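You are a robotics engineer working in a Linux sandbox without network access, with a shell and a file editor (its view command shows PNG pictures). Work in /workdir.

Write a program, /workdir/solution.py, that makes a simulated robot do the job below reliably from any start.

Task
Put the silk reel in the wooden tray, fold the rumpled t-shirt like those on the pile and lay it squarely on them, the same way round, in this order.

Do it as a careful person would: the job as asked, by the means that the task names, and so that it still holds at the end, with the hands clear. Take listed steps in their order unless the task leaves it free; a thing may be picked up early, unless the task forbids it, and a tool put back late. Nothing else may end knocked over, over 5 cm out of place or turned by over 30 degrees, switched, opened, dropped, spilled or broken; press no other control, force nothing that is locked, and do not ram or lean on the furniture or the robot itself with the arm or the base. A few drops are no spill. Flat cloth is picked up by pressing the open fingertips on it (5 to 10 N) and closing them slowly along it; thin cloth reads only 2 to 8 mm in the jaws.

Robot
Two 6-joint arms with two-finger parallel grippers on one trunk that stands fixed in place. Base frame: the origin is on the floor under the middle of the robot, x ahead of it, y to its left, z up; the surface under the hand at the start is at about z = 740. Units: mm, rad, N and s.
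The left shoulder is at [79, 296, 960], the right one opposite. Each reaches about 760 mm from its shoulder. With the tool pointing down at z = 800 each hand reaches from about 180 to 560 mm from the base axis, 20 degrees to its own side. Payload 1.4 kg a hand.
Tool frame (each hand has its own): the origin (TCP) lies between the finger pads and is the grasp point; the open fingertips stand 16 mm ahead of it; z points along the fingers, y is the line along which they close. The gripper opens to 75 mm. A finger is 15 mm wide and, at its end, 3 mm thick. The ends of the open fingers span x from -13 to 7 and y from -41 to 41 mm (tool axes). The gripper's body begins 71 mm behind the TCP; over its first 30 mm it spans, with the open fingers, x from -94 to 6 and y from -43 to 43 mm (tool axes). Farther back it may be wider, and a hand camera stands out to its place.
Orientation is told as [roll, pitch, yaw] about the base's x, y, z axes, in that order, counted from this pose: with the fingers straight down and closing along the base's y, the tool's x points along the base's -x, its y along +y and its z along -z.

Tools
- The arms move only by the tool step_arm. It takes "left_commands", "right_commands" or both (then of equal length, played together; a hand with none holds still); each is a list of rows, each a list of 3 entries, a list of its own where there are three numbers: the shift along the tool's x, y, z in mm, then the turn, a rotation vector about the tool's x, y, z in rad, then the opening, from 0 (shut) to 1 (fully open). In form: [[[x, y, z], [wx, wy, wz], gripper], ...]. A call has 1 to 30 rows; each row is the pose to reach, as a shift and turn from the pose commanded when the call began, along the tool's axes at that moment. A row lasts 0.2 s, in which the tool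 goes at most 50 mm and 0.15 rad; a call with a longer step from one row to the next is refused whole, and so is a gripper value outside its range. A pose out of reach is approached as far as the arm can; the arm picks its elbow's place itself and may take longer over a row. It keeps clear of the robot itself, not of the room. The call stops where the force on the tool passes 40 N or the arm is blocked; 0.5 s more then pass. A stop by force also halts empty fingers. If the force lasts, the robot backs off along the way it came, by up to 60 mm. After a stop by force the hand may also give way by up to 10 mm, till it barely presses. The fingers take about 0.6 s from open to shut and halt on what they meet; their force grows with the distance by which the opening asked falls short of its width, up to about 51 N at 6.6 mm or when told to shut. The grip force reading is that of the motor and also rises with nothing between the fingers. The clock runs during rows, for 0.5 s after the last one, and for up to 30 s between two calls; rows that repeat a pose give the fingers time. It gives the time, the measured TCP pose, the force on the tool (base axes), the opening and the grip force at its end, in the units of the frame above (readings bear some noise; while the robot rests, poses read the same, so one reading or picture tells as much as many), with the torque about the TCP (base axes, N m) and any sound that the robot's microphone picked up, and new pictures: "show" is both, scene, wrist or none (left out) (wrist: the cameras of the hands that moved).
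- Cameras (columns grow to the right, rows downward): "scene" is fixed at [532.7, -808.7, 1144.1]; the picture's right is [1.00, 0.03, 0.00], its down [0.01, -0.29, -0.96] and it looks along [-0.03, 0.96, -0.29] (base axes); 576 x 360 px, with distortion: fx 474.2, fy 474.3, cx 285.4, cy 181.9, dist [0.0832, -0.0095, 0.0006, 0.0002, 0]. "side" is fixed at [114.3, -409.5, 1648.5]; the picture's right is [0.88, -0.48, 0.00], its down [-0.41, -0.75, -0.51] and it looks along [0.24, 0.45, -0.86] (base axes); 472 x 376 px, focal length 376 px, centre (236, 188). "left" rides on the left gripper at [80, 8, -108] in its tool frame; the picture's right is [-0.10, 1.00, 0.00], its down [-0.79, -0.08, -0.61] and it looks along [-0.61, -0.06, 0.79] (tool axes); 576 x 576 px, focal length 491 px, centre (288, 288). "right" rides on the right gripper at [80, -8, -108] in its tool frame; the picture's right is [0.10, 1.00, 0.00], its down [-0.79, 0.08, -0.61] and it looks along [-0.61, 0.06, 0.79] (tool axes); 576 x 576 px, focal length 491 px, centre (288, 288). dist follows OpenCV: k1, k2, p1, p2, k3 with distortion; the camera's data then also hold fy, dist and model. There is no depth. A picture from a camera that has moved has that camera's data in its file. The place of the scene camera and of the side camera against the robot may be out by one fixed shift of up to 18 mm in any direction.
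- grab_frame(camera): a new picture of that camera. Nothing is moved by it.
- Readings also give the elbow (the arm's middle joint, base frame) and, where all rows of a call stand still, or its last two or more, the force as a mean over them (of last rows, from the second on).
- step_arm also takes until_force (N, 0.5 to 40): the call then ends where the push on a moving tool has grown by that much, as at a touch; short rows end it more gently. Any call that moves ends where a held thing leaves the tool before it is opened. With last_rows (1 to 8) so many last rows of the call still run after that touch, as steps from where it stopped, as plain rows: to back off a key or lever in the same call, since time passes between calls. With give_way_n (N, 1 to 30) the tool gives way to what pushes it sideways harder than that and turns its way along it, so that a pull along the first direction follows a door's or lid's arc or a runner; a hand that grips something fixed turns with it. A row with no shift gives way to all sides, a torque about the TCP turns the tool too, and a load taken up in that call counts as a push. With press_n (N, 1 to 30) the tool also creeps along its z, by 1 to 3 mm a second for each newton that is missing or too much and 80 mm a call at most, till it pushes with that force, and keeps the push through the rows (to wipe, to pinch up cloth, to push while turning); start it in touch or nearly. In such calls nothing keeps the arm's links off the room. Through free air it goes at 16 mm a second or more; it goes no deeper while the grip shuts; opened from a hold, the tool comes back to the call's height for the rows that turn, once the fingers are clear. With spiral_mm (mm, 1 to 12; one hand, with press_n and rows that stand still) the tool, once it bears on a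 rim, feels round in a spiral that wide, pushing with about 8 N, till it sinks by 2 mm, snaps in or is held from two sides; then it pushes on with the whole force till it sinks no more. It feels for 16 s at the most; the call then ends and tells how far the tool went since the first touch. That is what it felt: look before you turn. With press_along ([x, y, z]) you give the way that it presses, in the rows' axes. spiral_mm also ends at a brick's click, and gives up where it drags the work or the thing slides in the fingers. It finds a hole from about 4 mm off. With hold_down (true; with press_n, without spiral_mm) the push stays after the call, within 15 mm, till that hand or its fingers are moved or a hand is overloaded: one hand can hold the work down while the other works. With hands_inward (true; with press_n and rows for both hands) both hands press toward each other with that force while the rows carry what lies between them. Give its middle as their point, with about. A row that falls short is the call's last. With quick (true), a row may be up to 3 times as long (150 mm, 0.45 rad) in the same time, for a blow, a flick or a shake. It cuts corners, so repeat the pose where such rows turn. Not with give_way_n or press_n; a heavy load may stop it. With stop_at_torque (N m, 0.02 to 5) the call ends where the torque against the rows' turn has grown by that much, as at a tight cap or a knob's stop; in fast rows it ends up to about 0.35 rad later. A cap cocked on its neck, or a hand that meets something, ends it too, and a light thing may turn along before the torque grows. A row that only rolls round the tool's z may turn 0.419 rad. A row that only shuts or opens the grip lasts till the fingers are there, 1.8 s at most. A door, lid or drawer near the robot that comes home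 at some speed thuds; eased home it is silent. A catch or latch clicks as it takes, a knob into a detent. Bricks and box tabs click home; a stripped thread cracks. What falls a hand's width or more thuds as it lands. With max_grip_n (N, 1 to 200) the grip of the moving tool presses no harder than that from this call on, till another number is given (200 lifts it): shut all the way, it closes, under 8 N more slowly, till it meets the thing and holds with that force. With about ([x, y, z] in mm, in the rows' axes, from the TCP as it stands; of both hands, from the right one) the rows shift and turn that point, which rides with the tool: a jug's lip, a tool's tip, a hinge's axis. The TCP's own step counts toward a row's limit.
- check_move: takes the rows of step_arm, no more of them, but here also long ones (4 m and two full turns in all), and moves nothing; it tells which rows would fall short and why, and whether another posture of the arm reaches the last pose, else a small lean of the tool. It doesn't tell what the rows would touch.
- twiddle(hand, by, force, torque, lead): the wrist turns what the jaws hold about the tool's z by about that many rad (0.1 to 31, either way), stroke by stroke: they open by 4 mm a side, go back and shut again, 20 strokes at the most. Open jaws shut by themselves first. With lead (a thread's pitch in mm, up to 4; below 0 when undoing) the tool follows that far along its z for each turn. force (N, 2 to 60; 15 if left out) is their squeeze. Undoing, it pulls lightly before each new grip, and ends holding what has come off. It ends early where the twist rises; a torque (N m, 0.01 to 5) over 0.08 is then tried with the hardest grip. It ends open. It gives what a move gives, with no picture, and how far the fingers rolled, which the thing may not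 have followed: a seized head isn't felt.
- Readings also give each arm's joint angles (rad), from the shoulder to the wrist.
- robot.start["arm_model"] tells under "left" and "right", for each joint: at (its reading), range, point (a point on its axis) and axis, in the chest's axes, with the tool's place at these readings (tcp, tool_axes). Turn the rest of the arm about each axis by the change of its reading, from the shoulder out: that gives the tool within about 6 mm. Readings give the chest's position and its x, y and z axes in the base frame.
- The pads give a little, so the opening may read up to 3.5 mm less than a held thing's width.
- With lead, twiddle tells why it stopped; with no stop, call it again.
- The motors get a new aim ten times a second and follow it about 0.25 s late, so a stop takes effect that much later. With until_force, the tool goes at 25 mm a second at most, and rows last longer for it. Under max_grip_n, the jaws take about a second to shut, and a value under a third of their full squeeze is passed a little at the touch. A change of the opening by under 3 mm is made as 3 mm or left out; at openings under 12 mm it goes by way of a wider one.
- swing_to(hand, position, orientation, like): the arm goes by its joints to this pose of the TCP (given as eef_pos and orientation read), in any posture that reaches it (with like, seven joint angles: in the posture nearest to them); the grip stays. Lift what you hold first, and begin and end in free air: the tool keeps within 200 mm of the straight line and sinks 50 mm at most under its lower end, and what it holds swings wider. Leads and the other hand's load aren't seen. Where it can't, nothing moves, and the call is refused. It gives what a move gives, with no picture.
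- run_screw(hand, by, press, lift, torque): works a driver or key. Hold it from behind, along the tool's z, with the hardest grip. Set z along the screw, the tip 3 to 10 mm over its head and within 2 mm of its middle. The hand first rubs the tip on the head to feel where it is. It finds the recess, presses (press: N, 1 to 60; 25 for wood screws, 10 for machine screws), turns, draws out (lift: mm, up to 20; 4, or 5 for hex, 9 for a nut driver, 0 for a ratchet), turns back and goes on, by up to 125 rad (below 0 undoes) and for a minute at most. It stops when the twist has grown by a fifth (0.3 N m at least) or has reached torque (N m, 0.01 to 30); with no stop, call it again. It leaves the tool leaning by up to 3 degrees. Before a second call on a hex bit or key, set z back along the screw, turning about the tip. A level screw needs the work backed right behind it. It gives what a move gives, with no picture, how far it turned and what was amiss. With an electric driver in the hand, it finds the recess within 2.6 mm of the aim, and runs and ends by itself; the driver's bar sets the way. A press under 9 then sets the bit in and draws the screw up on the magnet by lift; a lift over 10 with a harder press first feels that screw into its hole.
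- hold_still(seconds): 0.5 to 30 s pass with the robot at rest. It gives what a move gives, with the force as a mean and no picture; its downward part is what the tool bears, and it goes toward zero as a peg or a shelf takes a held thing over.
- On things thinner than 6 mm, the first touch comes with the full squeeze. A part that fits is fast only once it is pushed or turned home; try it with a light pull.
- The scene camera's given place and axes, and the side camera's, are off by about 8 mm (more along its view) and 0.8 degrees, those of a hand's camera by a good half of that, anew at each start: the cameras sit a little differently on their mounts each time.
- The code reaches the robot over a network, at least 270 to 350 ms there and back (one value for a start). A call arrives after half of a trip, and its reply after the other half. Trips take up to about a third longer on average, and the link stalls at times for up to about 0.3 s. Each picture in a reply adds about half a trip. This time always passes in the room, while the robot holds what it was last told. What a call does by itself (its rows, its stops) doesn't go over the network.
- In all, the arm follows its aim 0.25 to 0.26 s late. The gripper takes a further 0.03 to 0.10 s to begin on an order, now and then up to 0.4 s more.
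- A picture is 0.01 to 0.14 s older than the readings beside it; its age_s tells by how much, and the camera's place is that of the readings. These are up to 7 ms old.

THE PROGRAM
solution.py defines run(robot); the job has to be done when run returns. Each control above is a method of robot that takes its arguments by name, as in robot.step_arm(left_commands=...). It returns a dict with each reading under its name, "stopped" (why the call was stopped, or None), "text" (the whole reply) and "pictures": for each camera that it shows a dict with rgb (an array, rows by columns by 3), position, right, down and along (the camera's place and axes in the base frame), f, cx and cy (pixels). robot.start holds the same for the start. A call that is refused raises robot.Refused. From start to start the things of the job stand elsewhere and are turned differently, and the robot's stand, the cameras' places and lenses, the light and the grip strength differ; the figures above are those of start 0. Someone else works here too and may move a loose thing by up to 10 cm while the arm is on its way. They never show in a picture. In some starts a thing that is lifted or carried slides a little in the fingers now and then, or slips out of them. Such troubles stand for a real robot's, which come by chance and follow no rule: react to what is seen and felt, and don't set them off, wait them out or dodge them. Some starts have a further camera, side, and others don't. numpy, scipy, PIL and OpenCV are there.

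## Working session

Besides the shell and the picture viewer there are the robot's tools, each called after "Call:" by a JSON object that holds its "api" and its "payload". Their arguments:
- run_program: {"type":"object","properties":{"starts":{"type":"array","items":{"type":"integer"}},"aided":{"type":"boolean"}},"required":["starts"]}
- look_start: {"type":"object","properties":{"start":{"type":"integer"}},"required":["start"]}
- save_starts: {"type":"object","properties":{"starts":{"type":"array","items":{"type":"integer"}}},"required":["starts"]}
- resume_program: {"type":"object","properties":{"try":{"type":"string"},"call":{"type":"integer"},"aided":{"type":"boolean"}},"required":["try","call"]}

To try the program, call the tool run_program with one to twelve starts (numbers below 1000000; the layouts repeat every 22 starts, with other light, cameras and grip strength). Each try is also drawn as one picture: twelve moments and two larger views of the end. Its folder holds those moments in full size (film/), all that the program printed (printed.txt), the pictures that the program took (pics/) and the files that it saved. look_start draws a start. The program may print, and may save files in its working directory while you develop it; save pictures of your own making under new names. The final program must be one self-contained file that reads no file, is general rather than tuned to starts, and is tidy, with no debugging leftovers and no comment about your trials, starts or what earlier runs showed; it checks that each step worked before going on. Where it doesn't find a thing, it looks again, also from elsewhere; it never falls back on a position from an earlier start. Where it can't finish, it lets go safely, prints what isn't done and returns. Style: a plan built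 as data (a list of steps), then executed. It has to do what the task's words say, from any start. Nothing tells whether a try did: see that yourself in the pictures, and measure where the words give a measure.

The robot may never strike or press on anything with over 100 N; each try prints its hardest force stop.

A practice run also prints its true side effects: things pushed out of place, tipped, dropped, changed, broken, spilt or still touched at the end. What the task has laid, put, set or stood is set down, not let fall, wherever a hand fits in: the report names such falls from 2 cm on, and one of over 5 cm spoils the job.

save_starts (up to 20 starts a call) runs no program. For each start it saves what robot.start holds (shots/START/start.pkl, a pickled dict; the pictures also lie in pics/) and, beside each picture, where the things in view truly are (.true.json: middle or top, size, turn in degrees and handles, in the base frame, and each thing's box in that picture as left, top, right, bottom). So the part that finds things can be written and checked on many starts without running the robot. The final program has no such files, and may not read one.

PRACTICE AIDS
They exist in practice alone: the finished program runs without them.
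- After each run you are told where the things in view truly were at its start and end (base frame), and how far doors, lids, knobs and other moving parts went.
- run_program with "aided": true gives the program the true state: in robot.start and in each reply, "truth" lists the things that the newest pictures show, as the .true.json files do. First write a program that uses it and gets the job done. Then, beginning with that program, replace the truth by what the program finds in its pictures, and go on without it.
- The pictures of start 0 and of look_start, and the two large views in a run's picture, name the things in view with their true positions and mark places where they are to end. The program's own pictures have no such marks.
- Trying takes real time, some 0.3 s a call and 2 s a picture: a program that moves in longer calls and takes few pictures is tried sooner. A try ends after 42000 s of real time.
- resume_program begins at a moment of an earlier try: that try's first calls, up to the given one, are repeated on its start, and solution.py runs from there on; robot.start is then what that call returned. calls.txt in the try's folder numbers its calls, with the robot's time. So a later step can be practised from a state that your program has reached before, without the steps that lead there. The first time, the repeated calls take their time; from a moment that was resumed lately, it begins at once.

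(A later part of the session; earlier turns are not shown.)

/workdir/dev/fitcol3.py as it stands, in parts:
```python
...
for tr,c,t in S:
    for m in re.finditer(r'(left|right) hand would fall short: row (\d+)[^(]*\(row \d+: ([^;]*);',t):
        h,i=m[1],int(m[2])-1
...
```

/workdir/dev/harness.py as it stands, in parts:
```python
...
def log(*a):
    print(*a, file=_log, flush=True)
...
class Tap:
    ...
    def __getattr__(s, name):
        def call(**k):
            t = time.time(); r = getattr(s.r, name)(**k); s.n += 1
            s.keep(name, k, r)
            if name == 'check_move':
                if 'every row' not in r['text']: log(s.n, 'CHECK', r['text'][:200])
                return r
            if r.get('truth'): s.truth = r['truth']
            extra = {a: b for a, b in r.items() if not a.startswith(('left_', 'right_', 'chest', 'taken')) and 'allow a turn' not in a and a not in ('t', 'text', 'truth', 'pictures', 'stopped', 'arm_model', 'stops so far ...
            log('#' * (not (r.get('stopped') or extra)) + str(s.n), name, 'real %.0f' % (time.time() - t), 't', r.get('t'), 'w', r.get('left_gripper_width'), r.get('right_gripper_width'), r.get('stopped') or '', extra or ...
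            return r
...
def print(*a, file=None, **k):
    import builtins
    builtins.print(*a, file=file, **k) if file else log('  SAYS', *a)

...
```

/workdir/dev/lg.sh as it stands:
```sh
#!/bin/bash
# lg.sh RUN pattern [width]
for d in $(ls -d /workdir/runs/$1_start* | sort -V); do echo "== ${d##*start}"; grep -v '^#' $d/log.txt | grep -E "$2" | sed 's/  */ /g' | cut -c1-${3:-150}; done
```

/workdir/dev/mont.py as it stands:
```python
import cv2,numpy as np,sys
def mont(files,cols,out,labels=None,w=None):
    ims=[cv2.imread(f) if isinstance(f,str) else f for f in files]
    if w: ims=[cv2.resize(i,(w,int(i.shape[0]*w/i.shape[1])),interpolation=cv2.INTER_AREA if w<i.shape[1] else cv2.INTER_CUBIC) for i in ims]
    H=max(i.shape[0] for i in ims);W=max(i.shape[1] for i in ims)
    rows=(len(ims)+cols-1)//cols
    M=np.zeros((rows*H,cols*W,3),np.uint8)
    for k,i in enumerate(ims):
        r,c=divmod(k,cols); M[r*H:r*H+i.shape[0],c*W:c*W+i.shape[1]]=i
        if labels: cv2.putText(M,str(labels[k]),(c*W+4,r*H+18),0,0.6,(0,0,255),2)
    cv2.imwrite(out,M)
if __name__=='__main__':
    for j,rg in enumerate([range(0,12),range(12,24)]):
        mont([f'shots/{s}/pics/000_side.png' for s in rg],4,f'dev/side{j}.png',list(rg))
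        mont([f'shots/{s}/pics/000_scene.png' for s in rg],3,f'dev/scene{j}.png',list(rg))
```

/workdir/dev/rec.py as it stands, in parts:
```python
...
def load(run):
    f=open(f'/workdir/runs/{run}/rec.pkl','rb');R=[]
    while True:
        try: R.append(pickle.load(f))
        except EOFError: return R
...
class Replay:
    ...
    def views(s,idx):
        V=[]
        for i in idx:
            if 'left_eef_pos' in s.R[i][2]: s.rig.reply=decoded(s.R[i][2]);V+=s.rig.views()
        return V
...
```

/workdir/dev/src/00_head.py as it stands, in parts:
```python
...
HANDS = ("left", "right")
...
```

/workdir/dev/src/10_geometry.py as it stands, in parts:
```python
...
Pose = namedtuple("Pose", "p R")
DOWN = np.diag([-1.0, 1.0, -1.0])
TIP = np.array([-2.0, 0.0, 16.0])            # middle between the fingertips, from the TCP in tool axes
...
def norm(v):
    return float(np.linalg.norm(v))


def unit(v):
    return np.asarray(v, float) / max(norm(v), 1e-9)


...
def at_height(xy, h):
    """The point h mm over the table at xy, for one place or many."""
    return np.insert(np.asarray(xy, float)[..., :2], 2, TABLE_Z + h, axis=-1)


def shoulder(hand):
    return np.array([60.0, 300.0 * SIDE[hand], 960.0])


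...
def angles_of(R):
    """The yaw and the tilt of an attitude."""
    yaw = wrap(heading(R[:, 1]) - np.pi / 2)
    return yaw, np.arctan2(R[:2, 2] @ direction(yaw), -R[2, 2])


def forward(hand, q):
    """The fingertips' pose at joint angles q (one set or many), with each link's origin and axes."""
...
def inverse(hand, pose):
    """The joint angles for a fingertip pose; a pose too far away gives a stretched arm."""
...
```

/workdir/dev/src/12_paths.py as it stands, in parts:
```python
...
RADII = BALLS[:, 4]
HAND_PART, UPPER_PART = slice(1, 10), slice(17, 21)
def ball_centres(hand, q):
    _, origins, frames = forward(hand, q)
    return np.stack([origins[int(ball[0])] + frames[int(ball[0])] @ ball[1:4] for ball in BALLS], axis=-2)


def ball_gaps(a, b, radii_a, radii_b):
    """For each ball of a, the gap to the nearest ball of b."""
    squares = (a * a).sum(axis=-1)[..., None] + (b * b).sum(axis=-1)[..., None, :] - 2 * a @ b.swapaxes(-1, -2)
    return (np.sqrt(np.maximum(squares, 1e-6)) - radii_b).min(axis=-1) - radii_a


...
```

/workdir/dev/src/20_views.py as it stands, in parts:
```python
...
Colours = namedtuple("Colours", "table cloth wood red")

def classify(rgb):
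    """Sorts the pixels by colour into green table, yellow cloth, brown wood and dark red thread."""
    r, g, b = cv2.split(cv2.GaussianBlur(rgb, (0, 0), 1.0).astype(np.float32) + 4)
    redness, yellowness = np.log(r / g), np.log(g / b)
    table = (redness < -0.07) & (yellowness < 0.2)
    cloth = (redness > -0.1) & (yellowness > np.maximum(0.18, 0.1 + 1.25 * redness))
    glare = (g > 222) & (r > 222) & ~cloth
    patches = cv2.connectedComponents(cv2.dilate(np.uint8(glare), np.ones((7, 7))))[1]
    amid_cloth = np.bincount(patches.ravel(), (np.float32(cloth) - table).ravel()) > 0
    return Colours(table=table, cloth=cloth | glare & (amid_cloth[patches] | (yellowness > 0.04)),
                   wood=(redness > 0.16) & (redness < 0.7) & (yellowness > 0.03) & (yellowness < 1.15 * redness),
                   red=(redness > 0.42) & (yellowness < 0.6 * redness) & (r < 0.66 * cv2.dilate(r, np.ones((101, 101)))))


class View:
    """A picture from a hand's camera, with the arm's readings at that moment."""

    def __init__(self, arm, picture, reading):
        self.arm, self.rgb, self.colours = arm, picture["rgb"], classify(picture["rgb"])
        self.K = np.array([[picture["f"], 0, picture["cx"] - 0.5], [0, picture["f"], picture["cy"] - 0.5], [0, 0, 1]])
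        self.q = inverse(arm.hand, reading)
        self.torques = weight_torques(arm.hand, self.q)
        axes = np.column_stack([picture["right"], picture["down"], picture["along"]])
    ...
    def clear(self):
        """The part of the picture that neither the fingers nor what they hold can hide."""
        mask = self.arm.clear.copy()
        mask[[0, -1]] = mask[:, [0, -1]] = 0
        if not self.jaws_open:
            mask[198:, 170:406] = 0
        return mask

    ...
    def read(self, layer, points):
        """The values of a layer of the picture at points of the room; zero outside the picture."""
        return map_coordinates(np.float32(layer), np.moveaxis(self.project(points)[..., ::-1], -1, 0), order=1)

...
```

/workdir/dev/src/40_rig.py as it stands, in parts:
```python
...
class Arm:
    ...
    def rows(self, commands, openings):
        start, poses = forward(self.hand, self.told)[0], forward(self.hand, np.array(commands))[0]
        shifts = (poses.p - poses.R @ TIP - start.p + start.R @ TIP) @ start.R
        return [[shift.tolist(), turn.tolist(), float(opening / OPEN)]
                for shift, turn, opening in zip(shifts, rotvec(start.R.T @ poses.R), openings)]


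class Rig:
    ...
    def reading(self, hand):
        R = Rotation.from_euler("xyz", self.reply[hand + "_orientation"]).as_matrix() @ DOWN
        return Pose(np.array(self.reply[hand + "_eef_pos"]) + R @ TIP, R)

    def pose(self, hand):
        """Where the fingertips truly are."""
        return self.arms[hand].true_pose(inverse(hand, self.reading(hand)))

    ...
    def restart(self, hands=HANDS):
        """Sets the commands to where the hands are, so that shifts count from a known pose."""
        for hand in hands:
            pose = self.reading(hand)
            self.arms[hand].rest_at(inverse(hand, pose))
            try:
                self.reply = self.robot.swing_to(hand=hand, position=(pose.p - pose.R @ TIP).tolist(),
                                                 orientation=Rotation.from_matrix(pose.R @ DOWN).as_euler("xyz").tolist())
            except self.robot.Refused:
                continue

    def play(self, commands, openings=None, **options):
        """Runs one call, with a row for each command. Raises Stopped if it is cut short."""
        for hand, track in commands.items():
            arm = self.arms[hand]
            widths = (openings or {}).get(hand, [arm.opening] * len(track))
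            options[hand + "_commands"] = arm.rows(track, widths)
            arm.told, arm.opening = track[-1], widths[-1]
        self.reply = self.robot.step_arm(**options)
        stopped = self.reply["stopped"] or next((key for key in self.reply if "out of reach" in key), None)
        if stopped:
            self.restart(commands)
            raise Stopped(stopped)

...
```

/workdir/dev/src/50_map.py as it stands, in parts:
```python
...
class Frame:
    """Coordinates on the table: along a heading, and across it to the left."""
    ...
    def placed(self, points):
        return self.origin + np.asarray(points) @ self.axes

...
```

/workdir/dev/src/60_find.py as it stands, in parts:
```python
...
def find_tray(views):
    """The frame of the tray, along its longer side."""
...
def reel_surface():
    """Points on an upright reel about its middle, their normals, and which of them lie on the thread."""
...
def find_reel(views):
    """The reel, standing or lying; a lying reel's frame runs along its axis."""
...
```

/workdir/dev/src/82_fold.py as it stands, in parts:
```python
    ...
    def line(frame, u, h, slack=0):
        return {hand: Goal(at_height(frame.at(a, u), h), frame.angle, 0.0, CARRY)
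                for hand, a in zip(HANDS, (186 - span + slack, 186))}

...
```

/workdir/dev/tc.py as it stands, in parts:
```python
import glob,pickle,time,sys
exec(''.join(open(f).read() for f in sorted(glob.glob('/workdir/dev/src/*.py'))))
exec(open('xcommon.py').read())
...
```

View /workdir/dev/t.png

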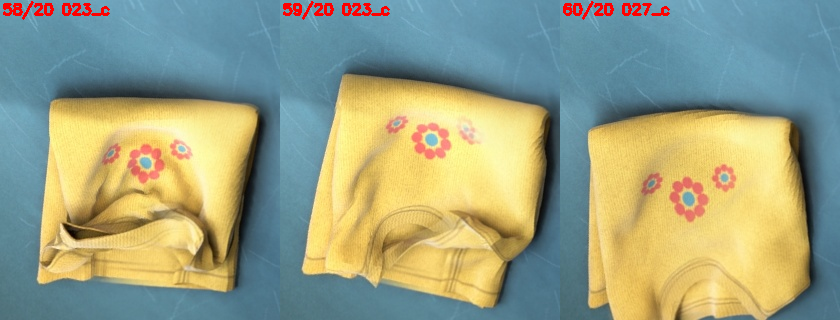

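```bash
cd /workdir/dev && cat rec.py | head -50; cat > tcol.py <<'E'
import pickle,glob,re,sys,numpy as np
exec(''.join(open(f).read() for f in sorted(glob.glob('src/*.py'))))
np.set_printoptions(precision=2,suppress=True,linewidth=200)
def recs(d):
    f=open(d+'/rec.pkl','rb')
    while True:
        try: yield pickle.load(f)
        except EOFError: return
def meas(r,h): return Pose(np.array(r[h+'_eef_pos']),Rotation.from_euler('xyz',r[h+'_orientation']).as_matrix()@DOWN)
def apply(P,row): return Pose(P.p+P.R@row[0],P.R@Rotation.from_rotvec(row[1]).as_matrix())
def Q(h,P): return inverse(h,Pose(P.p+P.R@TIP,P.R))
OUT=[]
for d in sorted(glob.glob('/workdir/runs/019_start*')+glob.glob('/workdir/runs/05[0-9]_start*')):
    msgs={int(l.split()[0]):l for l in open(d+'/log.txt') if ' CHECK ' in l}
    cmd={}
    for n,(name,k,r) in enumerate(recs(d)):
        if name=='start': cmd={h:meas(r,h) for h in HANDS}
        elif name=='swing_to': cmd[k['hand']]=meas(r,k['hand'])
        elif name=='step_arm':
            for h in HANDS:
                if h+'_commands' in k: cmd[h]=meas(r,h) if r['stopped'] else apply(cmd[h],k[h+'_commands'][-1])
        elif name=='check_move':
            q=np.array([[Q(h,apply(cmd[h],row)) for row in k[h+'_commands']] for h in HANDS]).swapaxes(0,1)
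            OUT.append((d.split('/')[-1],n,q,msgs.get(n)))
pickle.dump(OUT,open('checks.pkl','wb'))
for d,n,q,m in OUT:
    if not m: continue
    row=int(re.search(r'\(row (\d+)',m).group(1))-1; why=re.search(r'row \d+: ([^;]*)',m).group(1)[-16:]; h=m.split()[2]; i=HANDS.index(h)
    c=[ball_centres(x,q[row,j]) for j,x in enumerate(HANDS)]
    G=np.linalg.norm(c[0][:,None]-c[1][None],axis=2)-RADII[:,None]-RADII[None]
    ij=np.unravel_index(G.argmin(),G.shape)
    near=c[i]; a,b=near[:,0]-165,abs(near[:,2]-845.5)-26.5; P=np.hypot(np.maximum(a,0),np.maximum(b,0))-RADII
    S=np.linalg.norm(near[HAND_PART,None]-near[None,UPPER_PART],axis=2)-RADII[HAND_PART,None]-RADII[None,UPPER_PART]
    tip=forward(h,q[row,i])[0].p
    print(d[:3],d[9:],n,h[0],why,'| arms %.0f'%G.min(),[int(x) for x in ij] if 'other' in why else '| plat %.0f b%d self %.0f tip %s'%(P[:17].min(),P[:17].argmin(),S.min(),tip.astype(int)), q[row,i] if 'other' not in why else '')
E
python3 tcol.py | awk '!s[$1 $2 $5 $6 $7 $9 $10]++' | cut -c1-170 | head -50
```

```text
import glob,pickle,time,sys,os
exec(''.join(open(f).read() for f in sorted(glob.glob('/workdir/dev/src/[0-8]*.py'))))
np.set_printoptions(precision=2,suppress=True,linewidth=170)
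from mont import mont
def load(run):
    f=open(f'/workdir/runs/{run}/rec.pkl','rb');R=[]
    while True:
        try: R.append(pickle.load(f))
        except EOFError: return R
def decoded(r):
    r=dict(r);r['pictures']={n:{**p,'rgb':cv2.imdecode(p['rgb'],1)} for n,p in r['pictures'].items()};return r
class Fake: pass
class Replay:
    def __init__(s,run,n=8):
        s.R=load(run);f=Fake();f.start=decoded(s.R[0][2]);s.rig=Rig(f)
        if os.path.exists(f'/workdir/runs/{run}/cal.pkl'):
            for h,(e,c) in pickle.load(open(f'/workdir/runs/{run}/cal.pkl','rb')).items(): s.rig.arms[h].errors,s.rig.arms[h].clear=e,c
        else: calibrate(s.rig.arms,s.views(range(n)))
    def views(s,idx):
        V=[]
        for i in idx:
            if 'left_eef_pos' in s.R[i][2]: s.rig.reply=decoded(s.R[i][2]);V+=s.rig.views()
        return V
def ortho(views,x0,x1,y0,y1,step=1.0,h=2.0,grid=50):
    size=(int((x1-x0)/step),int((y1-y0)/step));acc=np.zeros(size[::-1]+(3,),'f4');W=np.zeros(size[::-1],'f4')
    for v in views:
        d=v.depths(h);w=cv2.distanceTransform(np.pad(v.arm.clear[1:-1,1:-1],1),cv2.DIST_L2,3).clip(0,40)/40*(300/d)**4
        w=v.warp(w.astype('f4'),(x0,y0),size,step,h)**2;acc+=v.warp(v.rgb,(x0,y0),size,step,h)*w[...,None];W+=w
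    im=(acc/(W[...,None]+1e-12)).astype('u1')[...,::-1].transpose(1,0,2)[::-1,::-1].copy()
    if grid:
        for x in range(int(np.ceil(x0/grid)*grid),x1,grid):
            r=int((x1-x)/step)-1;im[r,::4]=255;cv2.putText(im,str(x),(2,r-2),0,.4,(255,255,255))
        for y in range(int(np.ceil(y0/grid)*grid),y1,grid):
            c=int((y1-y)/step)-1;im[::4,c]=255;cv2.putText(im,str(y),(c+2,12),0,.4,(255,255,255))
    return im
019 13 175 l et the other arm | arms 27 [6, 17] 
019 15 98 l et the other arm | arms -27 [10, 8] 
019 2 75 l the robot's body | arms -1 | plat 20 b0 self 82 tip [195 123 834] [-0.87  0.5   1.88  1.15 -0.03  0.13]
019 20 77 r et the other arm | arms -31 [10, 3] 
019 3 82 l et the other arm | arms 31 [10, 14] 
050 9 19 r et the other arm | arms 32 [11, 21] 
052 13 19 r et the other arm | arms 25 [10, 14] 
054 0 63 l the robot's body | arms 498 | plat 61 b0 self 38 tip [248 392 872] [ 0.32 -0.45  2.56  0.63  0.21  0.28]
054 0 64 l the robot's body | arms 492 | plat 68 b0 self 38 tip [255 399 874] [ 0.36 -0.42  2.54  0.61  0.17  0.15]
054 0 79 l et the other arm | arms -14 [10, 8] 
054 0 81 l the robot's body | arms 77 | plat 8 b0 self 95 tip [168 102 836] [-0.66  0.67  1.84  1.26 -0.41  0.42]
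054 13 79 r et the other arm | arms -30 [4, 10] 
054 15 43 l the robot's body | arms 487 | plat 41 b0 self 20 tip [167 326 901] [ 0.39 -0.75  2.53  1.2  -0.27 -0.94]
054 15 52 l the robot's body | arms 491 | plat 42 b0 self 23 tip [170 327 901] [ 0.37 -0.75  2.53  1.18 -0.26 -0.91]
054 15 55 l the robot's body | arms 422 | plat 42 b0 self 23 tip [151 240 901] [-0.59 -0.75  2.53  1.18  0.17  0.77]
054 15 74 l the robot's body | arms 495 | plat 37 b0 self 27 tip [176 323 895] [ 0.34 -0.68  2.53  1.16 -0.28 -1.  ]
054 17 116 r et the other arm | arms -2 [21, 10] 
054 3 51 l the robot's body | arms 435 | plat 42 b0 self 24 tip [150 361 901] [ 0.75 -0.7   2.52  1.19 -0.26 -0.79]
054 3 54 l the robot's body | arms 455 | plat 40 b0 self 24 tip [170 283 899] [-0.16 -0.71  2.52  1.18  0.18  0.86]
054 3 73 l the robot's body | arms 436 | plat 41 b0 self 22 tip [147 358 900] [ 0.75 -0.7   2.52  1.2  -0.25 -0.79]
```

```bash
cd /workdir/dev && cat > tcol2.py <<'E'
import pickle,glob,re,numpy as np
exec(''.join(open(f).read() for f in sorted(glob.glob('src/*.py'))))
np.set_printoptions(precision=0,suppress=True,linewidth=200)
OUT=pickle.load(open('checks.pkl','rb'))
good,bad=[],[]
for d,n,q,m in OUT:
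    if not m: good+=[(h,r) for i,h in enumerate(HANDS) for r in q[:,i]]
    elif 'body' in m:
        h=m.split()[2]; rows=[int(x)-1 for x in re.search(r'row ([\d, ]+) \(',m).group(1).split(',')]
        bad+=[(h,q[rows[0],HANDS.index(h)])]
def feats(S):
    F=[]
    for h in HANDS:
        q=np.array([r for x,r in S if x==h])
        if not len(q): continue
        c=ball_centres(h,q)[:,:12]; s=shoulder(h)
        col=np.hypot(np.linalg.norm(c[...,:2]-s[:2],axis=-1),np.maximum(c[...,2]-960,0))-RADII[:12]
        up=ball_centres(h,q)[:,UPPER_PART]
        F.append(np.c_[col,ball_gaps(c,up,RADII[:12],RADII[UPPER_PART])])
    return np.vstack(F)
G,B=feats(good),feats(bad)
print(len(G),len(B)); print('good min',G.min(0)[:12],G.min(0)[12:]); print('good p.3',np.percentile(G,0.3,axis=0)[:12])
for b in np.unique(B.round(-1),axis=0): print(b[:12],b[12:])
print(HAND_PART)
E
python3 tcol2.py; ./lg.sh 054 '.' 140 | sed -n '/== 0$/,/== 1$/p' | sed -n '8,22p'
```

```text
27516 17
good min [ 80.  71.  63. 135. 132. 110. 135.  90.  78. 175. 216. 125.] [ 62.  31.  22.  80.  89.  59.  73.  39.  13. 119. 163.  50.]
good p.3 [104. 122. 120. 172. 179. 140. 162. 118.  92. 205. 247. 175.]
[ 80.  60. 120. 130. 170. 110. 130.  90.  80. 170. 210. 180.] [ 70.  20.  90.  90. 130.  60.  70.  40.  30. 120. 160. 100.]
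[ 80. 120.  60. 170. 120. 110. 130.  90.  90. 170. 210. 180.] [ 70.  90.  20. 130.  80.  60.  70.  50.  40. 120. 160. 100.]
[ 80. 120.  60. 170. 130. 110. 130.  90.  80. 170. 220. 180.] [ 60.  80.  20. 130.  90.  60.  70.  40.  20. 120. 160. 100.]
[ 80. 120.  60. 170. 130. 110. 140.  90.  80. 180. 220. 180.] [ 70.  90.  20. 140.  90.  60.  70.  40.  30. 120. 160. 100.]
[ 90.  60. 130. 130. 170. 110. 130. 100.  90. 180. 220. 180.] [ 70.  20.  90.  80. 140.  60.  70.  50.  40. 120. 160. 100.]
[ 90. 130.  60. 170. 120. 110. 130.  90.  90. 170. 210. 180.] [ 70.  90.  20. 140.  80.  60.  70.  50.  40. 120. 160. 100.]
[ 90. 130.  60. 180. 120. 110. 130. 100. 100. 180. 220. 180.] [ 80. 100.  30. 140.  80.  60.  70.  50.  50. 120. 160. 100.]
[180. 160. 180. 230. 240. 170. 160. 130.  70. 220. 260. 170.] [160. 120. 140. 180. 200. 120. 100.  90.  40. 160. 200. 100.]
[190. 170. 180. 240. 250. 180. 170. 140.  70. 220. 270. 180.] [160. 130. 140. 190. 210. 130. 110.  90.  40. 160. 210. 100.]
[220. 220. 280. 260. 320. 270. 300. 260. 220. 340. 380. 340.] [170. 150. 200. 210. 260. 180. 180. 150. 100. 230. 270. 170.]
[220. 240. 260. 310. 320. 280. 300. 240. 190. 340. 390. 330.] [170. 170. 180. 240. 260. 190. 180. 150.  80. 230. 280. 160.]
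[240. 240. 290. 290. 340. 280. 300. 260. 210. 350. 390. 330.] [190. 170. 210. 230. 270. 190. 180. 160. 100. 230. 280. 160.]
slice(1, 10, None)
 carry right to [550,-30] [15,29,43]
 hold r off[-2,-1,-8] ang[15,42,0] w30.9
 hold r off[-2,-1,-4] ang[29,42,0] w30.9
 silk reel [555,-27] 0 true [563,-26,761]
 carry left to [283,405] [-33,60,34]
 hold l off[-3,0,-7] ang[-34,34,0] w31.3
 hold l off[-2,1,2] ang[60,34,0] w31.3
63 CHECK left hand would fall short: row 3, 4, 5, 6, 7, 8 (row 3: the arm would meet the robot's body; short by 5.0 mm and 0.07 rad; another
64 CHECK left hand would fall short: row 4, 5, 6, 7, 8, 9 (row 4: the arm would meet the robot's body; short by 5.0 mm and 0.07 rad; another
 silk reel [292,414] 0 true [288,413,766]
 tray [283,405] 163 true [285,405,750]
 seen 5 area 97 a -198..188 [-70,32] [-108,160] [-234,208] [-108,112] sides [225,367,290,320] top 54 TRUE [[-68,162],[-195,-59],[47,-229],[6
A t 121.5
 place -165 [480,10]
79 CHECK left hand would fall short: row 10, 11 (row 10: the arm would meet the other arm; short by 12.0 mm and 0.105 rad; another posture o
```

```bash
cd /workdir/dev && cat > tcol3.py <<'E'
import pickle,glob,re,sys,numpy as np
exec(''.join(open(f).read() for f in sorted(glob.glob('src/*.py'))))
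OUT=pickle.load(open('checks.pkl','rb'))
for d,n,q,m in OUT:
    if (d,n) in [('054_start0',79),('054_start13',79),('054_start17',116)]:
        print(d,n,len(q))
        for k in sorted({*range(0,len(q),4),len(q)-1}):
            c=[ball_centres(x,q[k,j]) for j,x in enumerate(HANDS)]; P=[forward(x,q[k,j])[0] for j,x in enumerate(HANDS)]
            print('  ',k,*[(p.p-[0,0,740]).astype(int).tolist()+np.degrees(angles_of(p.R)).astype(int).tolist() for p in P],int(ball_gaps(*c,RADII,RADII).min()))
E
python3 tcol3.py
```

```text
054_start0 79 14
   0 [324, 220, 200, -14, -9] [369, -325, 230, -15, 0] 405
   4 [274, 153, 143, -21, -22] [426, -168, 163, -14, 3] 147
   8 [216, 127, 98, -27, -32] [494, -60, 107, -24, 7] 16
   12 [210, 76, 91, -46, -17] [498, 1, 91, -17, 14] 48
   13 [225, 75, 86, -45, -13] [486, 15, 84, -11, 16] 25
054_start13 79 30
   0 [318, 47, 197, -50, -3] [552, -51, 216, 35, 27] 20
   4 [389, 154, 192, -25, -3] [562, -108, 210, 73, 6] 52
   8 [453, 182, 190, -15, 2] [500, -78, 176, 111, -35] -29
   12 [499, 204, 189, -7, 8] [454, -31, 180, 136, -59] 53
   16 [473, 188, 175, 1, 0] [482, -52, 180, 105, -33] -12
   20 [452, 164, 169, 10, -9] [505, -43, 188, 60, 9] 59
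   24 [458, 144, 157, 15, -12] [484, -7, 175, 30, 19] 66
   28 [537, 241, 105, 35, 4] [346, 51, 119, 50, 11] 54
   29 [557, 260, 87, 49, 8] [298, 60, 87, 55, 6] 54
054_start17 116 7
   0 [637, 211, 5, 7, 40] [356, 231, 28, 8, 32] 29
   4 [636, 211, 3, 2, 39] [339, 235, 36, -2, 25] 16
   6 [635, 212, 11, -10, 46] [296, 191, 85, -7, 18] -1
```

```bash
cd /workdir/dev && python3 - <<'E'
import glob,re
for d in sorted(glob.glob('/workdir/runs/019_start*')+glob.glob('/workdir/runs/054_start*'),key=lambda d:(int(d.split('start')[1]),d)):
    L=[l for l in open(d+'/log.txt') if not l.startswith('#')]
    i=[k for k,l in enumerate(L) if l.startswith('A t')]
    if not i: continue
    out=[]
    for l in L[i[0]:]:
        if l.startswith('B t') or 'hold' in l: break
        if 'pinch' in l: out.append(' '.join('%s%s %s'%m for m in re.findall(r'([lr]) off\S+ ang(\S+) w([\d.]+)',l)))
    print(d.split('/')[-1].replace('_start','/'),' | '.join(out))
E
```

```text
019/0 l[-35,-16,0] 2.4 r[-15,15,0] 4.1
054/0 
019/1 l[-38,-10,0] 2.8 r[29,35,1] 1.8
019/2  | 
054/2 l[-45,-12,-1] 3.9 r[-1,22,0] 3.1
019/3 l[-2,-2,0] 3.6 r[13,22,0] 4.5
054/5 l[-51,-9,0] 4.1 r[3,27,0] 3.2
019/9 l[-25,-17,0] 2.6 r[-10,2,0] 4.2
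054/9 l[-40,-15,0] 4.2 r[-3,9,0] 3.6
019/11 l[-32,-9,0] 4.0 r[34,33,1] 1.8
054/11 l[-39,-10,0] 3.3 r[29,35,1] 2.0
019/13 l[-20,1,0] 2.2 r[-4,11,0] 4.2
054/13 l[-24,0,0] 2.2 r[-4,12,0] 3.8
019/15 l[-20,-5,0] 4.6 r[-3,19,0] 4.6
054/15 l[-26,-5,0] 3.2 r[0,18,0] 2.9
054/17 l[-27,6,-1] 2.9 r[-11,22,1] 3.2
019/19 l[-30,3,0] 4.6 r[17,29,1] 1.9
054/19 l[-38,9,0] 4.1 r[13,32,1] 4.3
019/20 l[-14,3,0] 4.6 r[2,17,0] 3.0
054/20 l[-16,1,0] 3.8 r[2,19,0] 4.6
```

```bash
cd /workdir/dev && ./lg.sh 054 '.' 130 | sed -n '/== 1$/,/== 2$/p' | sed -n '2,9p'; cat > tr1.py <<'E'
from rec import *
r=Replay('054_start1'); ims=[]
idx=[i for i,x in enumerate(r.R) if x[2].get('pictures') and 18<i<34]
for i in idx[-3:]:
    v=r.views([i])[-1]; s=find_reel([v]); print(i,v.arm.hand,s and (s.frame.origin,s.sure,s.lying))
    im=v.rgb[...,::-1].copy(); ims.append(im)
    m=im.copy(); m[v.colours.red]=(255,0,255); m[v.clear()==0]//=3; ims.append(m)
r=Replay('054_start3')
idx=[i for i,x in enumerate(r.R) if x[2].get('pictures') and 70<i<80]
for i in idx[-1:]:
    v=r.views([i])[0]; s=find_reel([v]); print(i,v.arm.hand,s and (s.frame.origin,s.sure,s.lying))
    im=v.rgb[...,::-1].copy(); ims.append(im)
    m=im.copy(); m[v.colours.red]=(255,0,255); m[v.clear()==0]//=3; ims.append(m)
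ims=ims[2:]+sorted(glob.glob('/workdir/runs/054_start5/p_*D*'))[:2]
mont(ims,4,'t.png',None,300)
E
python3 tr1.py
```

```text
SNAPS={"D"}
S t 0.0
 matches 600 room 730 688 True
R t 23.5
 tray [278,490] 159 true [288,479,750]
 silk reel [582,-145] 0 true [574,-149,761]
 carry left to [278,490] [-40,75,43]
 SAYS Could not put the silk reel in the tray: the reel is no longer where it was.
28 right (array([ 581.62, -146.38]), np.True_, False)
30 right (array([ 581.75, -145.42]), np.True_, False)
32 right (array([ 582.11, -145.83]), np.True_, False)
78 left None
```

View /workdir/dev/t.png

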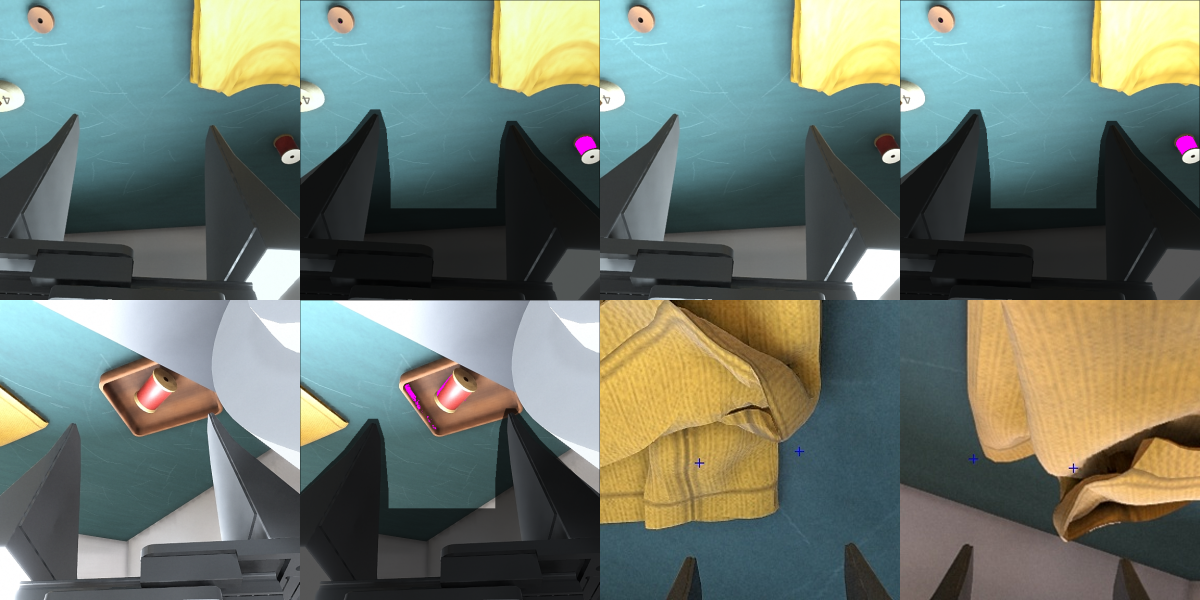

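```bash
cd /workdir/dev && cat > tr1.py <<'E'
from rec import *
r=Replay('054_start1'); ims=[]
idx=[i for i,x in enumerate(r.R) if x[2].get('pictures') and 18<i<34]
for i in idx:
    v=r.views([i])[0]; s=find_reel([v]); print(i,v.arm.hand,s and (s.frame.origin,s.sure,s.lying), r.rig.pose('left').p, np.degrees(angles_of(r.rig.pose('left').R)))
    if i==28:
        im=v.rgb[...,::-1].copy(); ims.append(im)
        m=im.copy(); m[v.colours.red]=(255,0,255); m[v.clear()==0]//=3; ims.append(m)
mont(ims,4,'t.png',None,400)
E
python3 tr1.py
```

```text
20 left None [277.99 464.51 951.68] [ 74.48 -12.71]
22 left None [294.18 468.93 962.35] [118.83 -17.29]
24 left None [352.7  361.9  986.34] [12.37  0.74]
26 left None [353.27 362.23 987.46] [11.98  1.14]
28 left (array([ 587.22, -166.84]), np.True_, True) [522.58 -93.31 833.39] [-40.27  47.05]
30 left None [273.73 465.39 952.19] [ 75.52 -12.96]
32 left None [288.52 472.36 961.17] [120.   -17.17]
```

View /workdir/dev/t.png

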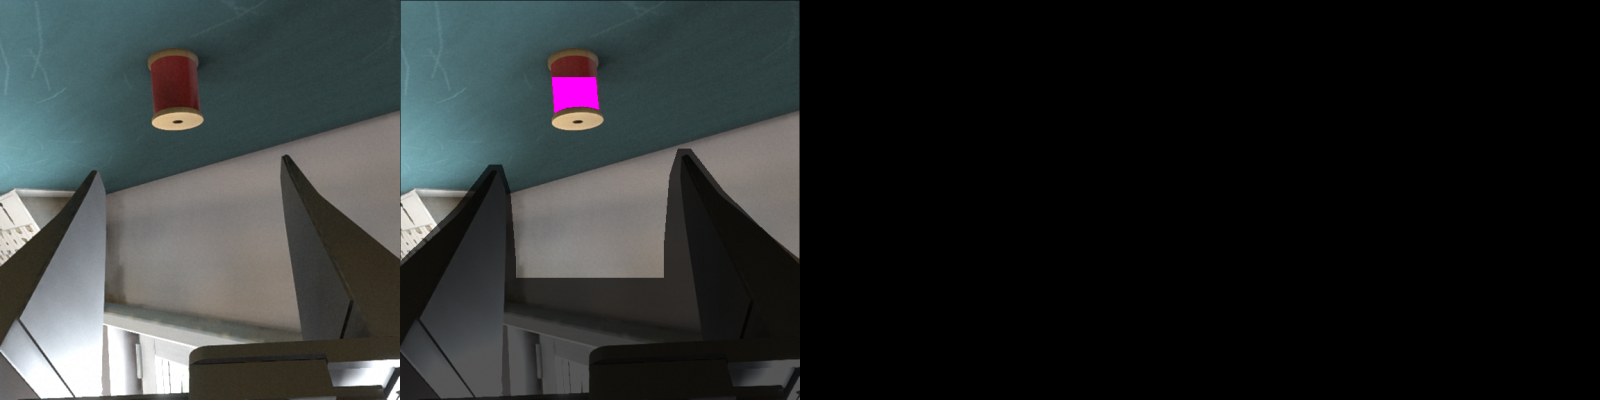

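```bash
cd /workdir/dev && cat > tcolr.py <<'E'
from rec import *
import re,json
import matplotlib; matplotlib.use('Agg'); import matplotlib.pyplot as plt
D={k:[] for k in ('thread','tray')}
for d in sorted(glob.glob('/workdir/runs/054_start*')+glob.glob('/workdir/runs/019_start*')):
    run=d.split('/')[-1]; L=open(d+'/log.txt').read()
    m=re.search(r'silk reel \[(-?\d+),(-?\d+)\]',L); t=re.search(r'tray \[(-?\d+),(-?\d+)\] (-?\d+)',L)
    if not m or not t: continue
    r=Replay(run); reel=np.array(m.groups(),float); T=Frame(np.array(t.groups()[:2],float),np.radians(float(t.group(3))))
    for v in r.views(range(2,30)):
        a,g,b=cv2.split(cv2.GaussianBlur(v.rgb,(0,0),1.0).astype('f4')+4); X=np.log(a/g); Y=np.log(g/b)
        if v.colours.table.sum()<20000: continue
        cast=np.median(X[v.colours.table]),np.median(Y[v.colours.table])
        P,N,th=reel_surface(); k=th&(N@unit(v.camera.p-at_height(reel,21))>0.5)&(abs(P[:,2])<8); P=P[k]+at_height(reel,21)
        G=at_height(T.placed(np.mgrid[-55:56:5,-45:46:5].reshape(2,-1).T),12)
        for name,pts in (('thread',P),('tray',G)):
            if not len(pts) or np.linalg.norm(pts.mean(0)-v.camera.p)>480: continue
            ok=v.read(v.clear(),pts)>0.99; x,y=v.read(X,pts)[ok],v.read(Y,pts)[ok]; s=x>0.1
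            D[name]+=[(i,j,*cast) for i,j in zip(x[s],y[s])]
pickle.dump(D,open('colr.pkl','wb'))
f,ax=plt.subplots(1,2,figsize=(11,4.5))
for name,c in (('tray','g'),('thread','r')):
    A=np.array(D[name]); A=A[::max(1,len(A)//6000)]; ax[0].plot(A[:,0],A[:,1],c+'.',ms=1.5); ax[1].plot(A[:,0]-A[:,2],A[:,1]-A[:,3],c+'.',ms=1.5)
ax[0].plot([0.42,1.3],[0.25,0.78],'k'); [a.grid() for a in ax]; plt.tight_layout(); plt.savefig('t.png',dpi=90)
E
python3 tcolr.py 2>&1 | tail -3
```

```text
    import matplotlib; matplotlib.use('Agg'); import matplotlib.pyplot as plt
    ^^^^^^^^^^^^^^^^^
ModuleNotFoundError: No module named 'matplotlib'
```

```bash
cd /workdir/dev && python3 - <<'E'
s=open('tcolr.py').read()
s=s.replace("import matplotlib; matplotlib.use('Agg'); import matplotlib.pyplot as plt\n","")
s=s[:s.index('f,ax=')]+'''
ims=[]
for rel in (0,1):
    im=np.full((360,560,3),255,'u1'); px=lambda x,y:(int(20+x*280),int(280-y*280))
    for t in np.arange(-0.2,2,0.2): cv2.line(im,px(t,-1),px(t,2),(220,220,220)); cv2.line(im,px(-1,t),px(3,t),(220,220,220)); cv2.putText(im,'%.1f'%t,px(t,-0.27),0,.35,(0,0,0)); cv2.putText(im,'%.1f'%t,px(-0.07,t),0,.35,(0,0,0))
    for name,c in (('tray',(0,150,0)),('thread',(0,0,255))):
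        A=np.array(D[name]); A=A[::max(1,len(A)//9000)]
        for x,y,cx,cy in A: cv2.circle(im,px(x-rel*cx,y-rel*cy),0,c)
    ims.append(im)
cv2.imwrite('t.png',np.hstack(ims))
'''
open('tcolr.py','w').write(s)
E
python3 tcolr.py 2>&1 | tail -3
```

```text
(no output)
```

View /workdir/dev/t.png

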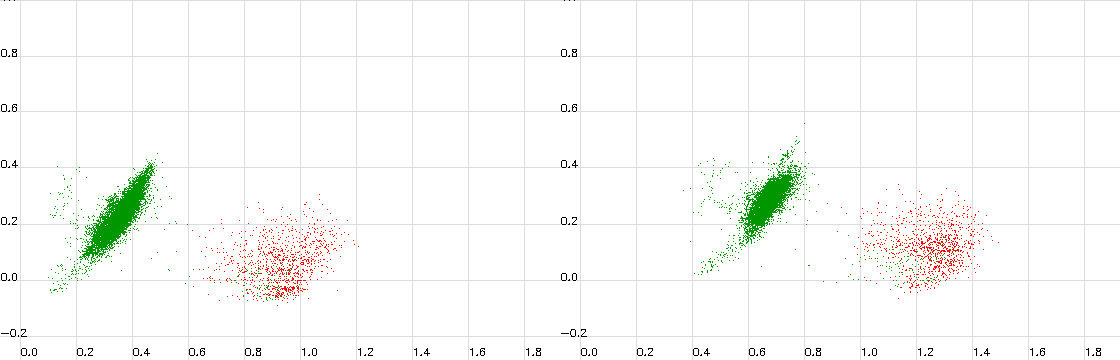

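```bash
cd /workdir/dev && python3 - <<'E'
p='src/20_views.py'; s=open(p).read()
a=s.index('def classify'); b=s.index('class View')
s=s[:a]+'''def surrounded(mask, votes, width):
    """The patches of a mask for which the votes in and about them add up to more than nothing."""
    patches = cv2.connectedComponents(cv2.dilate(np.uint8(mask), np.ones((2 * width + 1, 2 * width + 1))))[1]
    return mask & (np.bincount(patches.ravel(), votes.ravel()) > 0)[patches]


def classify(rgb):
    """Sorts the pixels by colour into green table, yellow cloth with its print, brown wood and red thread."""
    r, g, b = cv2.split(cv2.GaussianBlur(rgb, (0, 0), 1.0).astype(np.float32) + 4)
    redness, yellowness = np.log(r / g), np.log(g / b)
    table = (redness < -0.07) & (yellowness < 0.2)
    cloth = (redness > -0.1) & (yellowness > np.maximum(0.18, 0.1 + 1.25 * redness))
    glare = (g > 222) & (r > 222) & ~cloth
    cloth |= surrounded(glare, np.float32(cloth) - table, 3) | glare & (yellowness > 0.04)
    red = redness > np.maximum(0.4, 0.34 + 0.75 * yellowness)
    printed = surrounded(red, (cloth - 0.55) * ~red, 10)
    wood = (redness > 0.16) & (redness < 0.7) & (yellowness > 0.03) & (yellowness < 1.15 * redness)
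    return Colours(table, cloth | printed, wood & ~red, red & ~printed)


'''+s[b:]
open(p,'w').write(s)
E
cat > tr2.py <<'E'
from rec import *
import re,json
for d in sorted(glob.glob('/workdir/runs/054_start*')+glob.glob('/workdir/runs/019_start*')):
    run=d.split('/')[-1]; L=open(d+'/log.txt').read(); r=Replay(run)
    m=re.search(r'silk reel \[(-?\d+),(-?\d+)\]',L)
    if not m: continue
    reel=np.array(m.groups(),float); n=int(re.search(r'#STATE S (\d+)',L).group(1))
    V=r.views(range(n+1)); s=find_reel(V); t=find_tray(V)
    f=lambda s: '-' if not s else '%d%s%s'%(norm(s.frame.origin-reel),'' if s.sure else '?','L'*s.lying)
    one=[f(find_reel([v])) for v in r.views(range(n+1,n+12))]
    print(run,f(s),t.sure,' '.join(x for x in one if x!='-'))
r=Replay('054_start3'); print([(s and (s.frame.origin,s.sure,s.lying)) for s in (find_reel(r.views([i])[:1]) for i in (53,56,75,78))])
E
python3 tr2.py
```

```text
019_start0 3 True 3 8 5
019_start1 0 True 0 0 10
019_start11 2 True 4 3 2
019_start13 3 True 0 1 3
019_start15 2 True 0 0 6
019_start17 3 True 0 0 2
019_start19 3 True 1 0 2
019_start2 2 True 0 0 2
019_start20 3 True 0 0 3
019_start3 1 True 2 1 1
019_start5 2 True 1 1 1
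019_start9 2 True 1 2 5
054_start0 1 True 3 3 2 2 4
054_start1 0 True 1 1 2 1 12 1
054_start11 0 True 0 1 5
054_start13 1 True 1 1 2 2 4
054_start15 1 True 1 0 2 1 4
054_start17 1 True 1 1 1 2 1
054_start19 1 True 1 1 2
054_start2 1 True 2 2 2 0 4
054_start20 1 True 1 1 2 1 5
054_start3 1 True 2 2 1 2 8 3
054_start5 1 True 2 2 2
054_start9 1 True 1 0 1 1 6
[(array([281.56, 363.32]), np.True_, False), (array([271.44, 366.66]), np.True_, False), (array([273.48, 343.38]), np.True_, True), (array([291.29, 350.81]), np.True_, False)]
```

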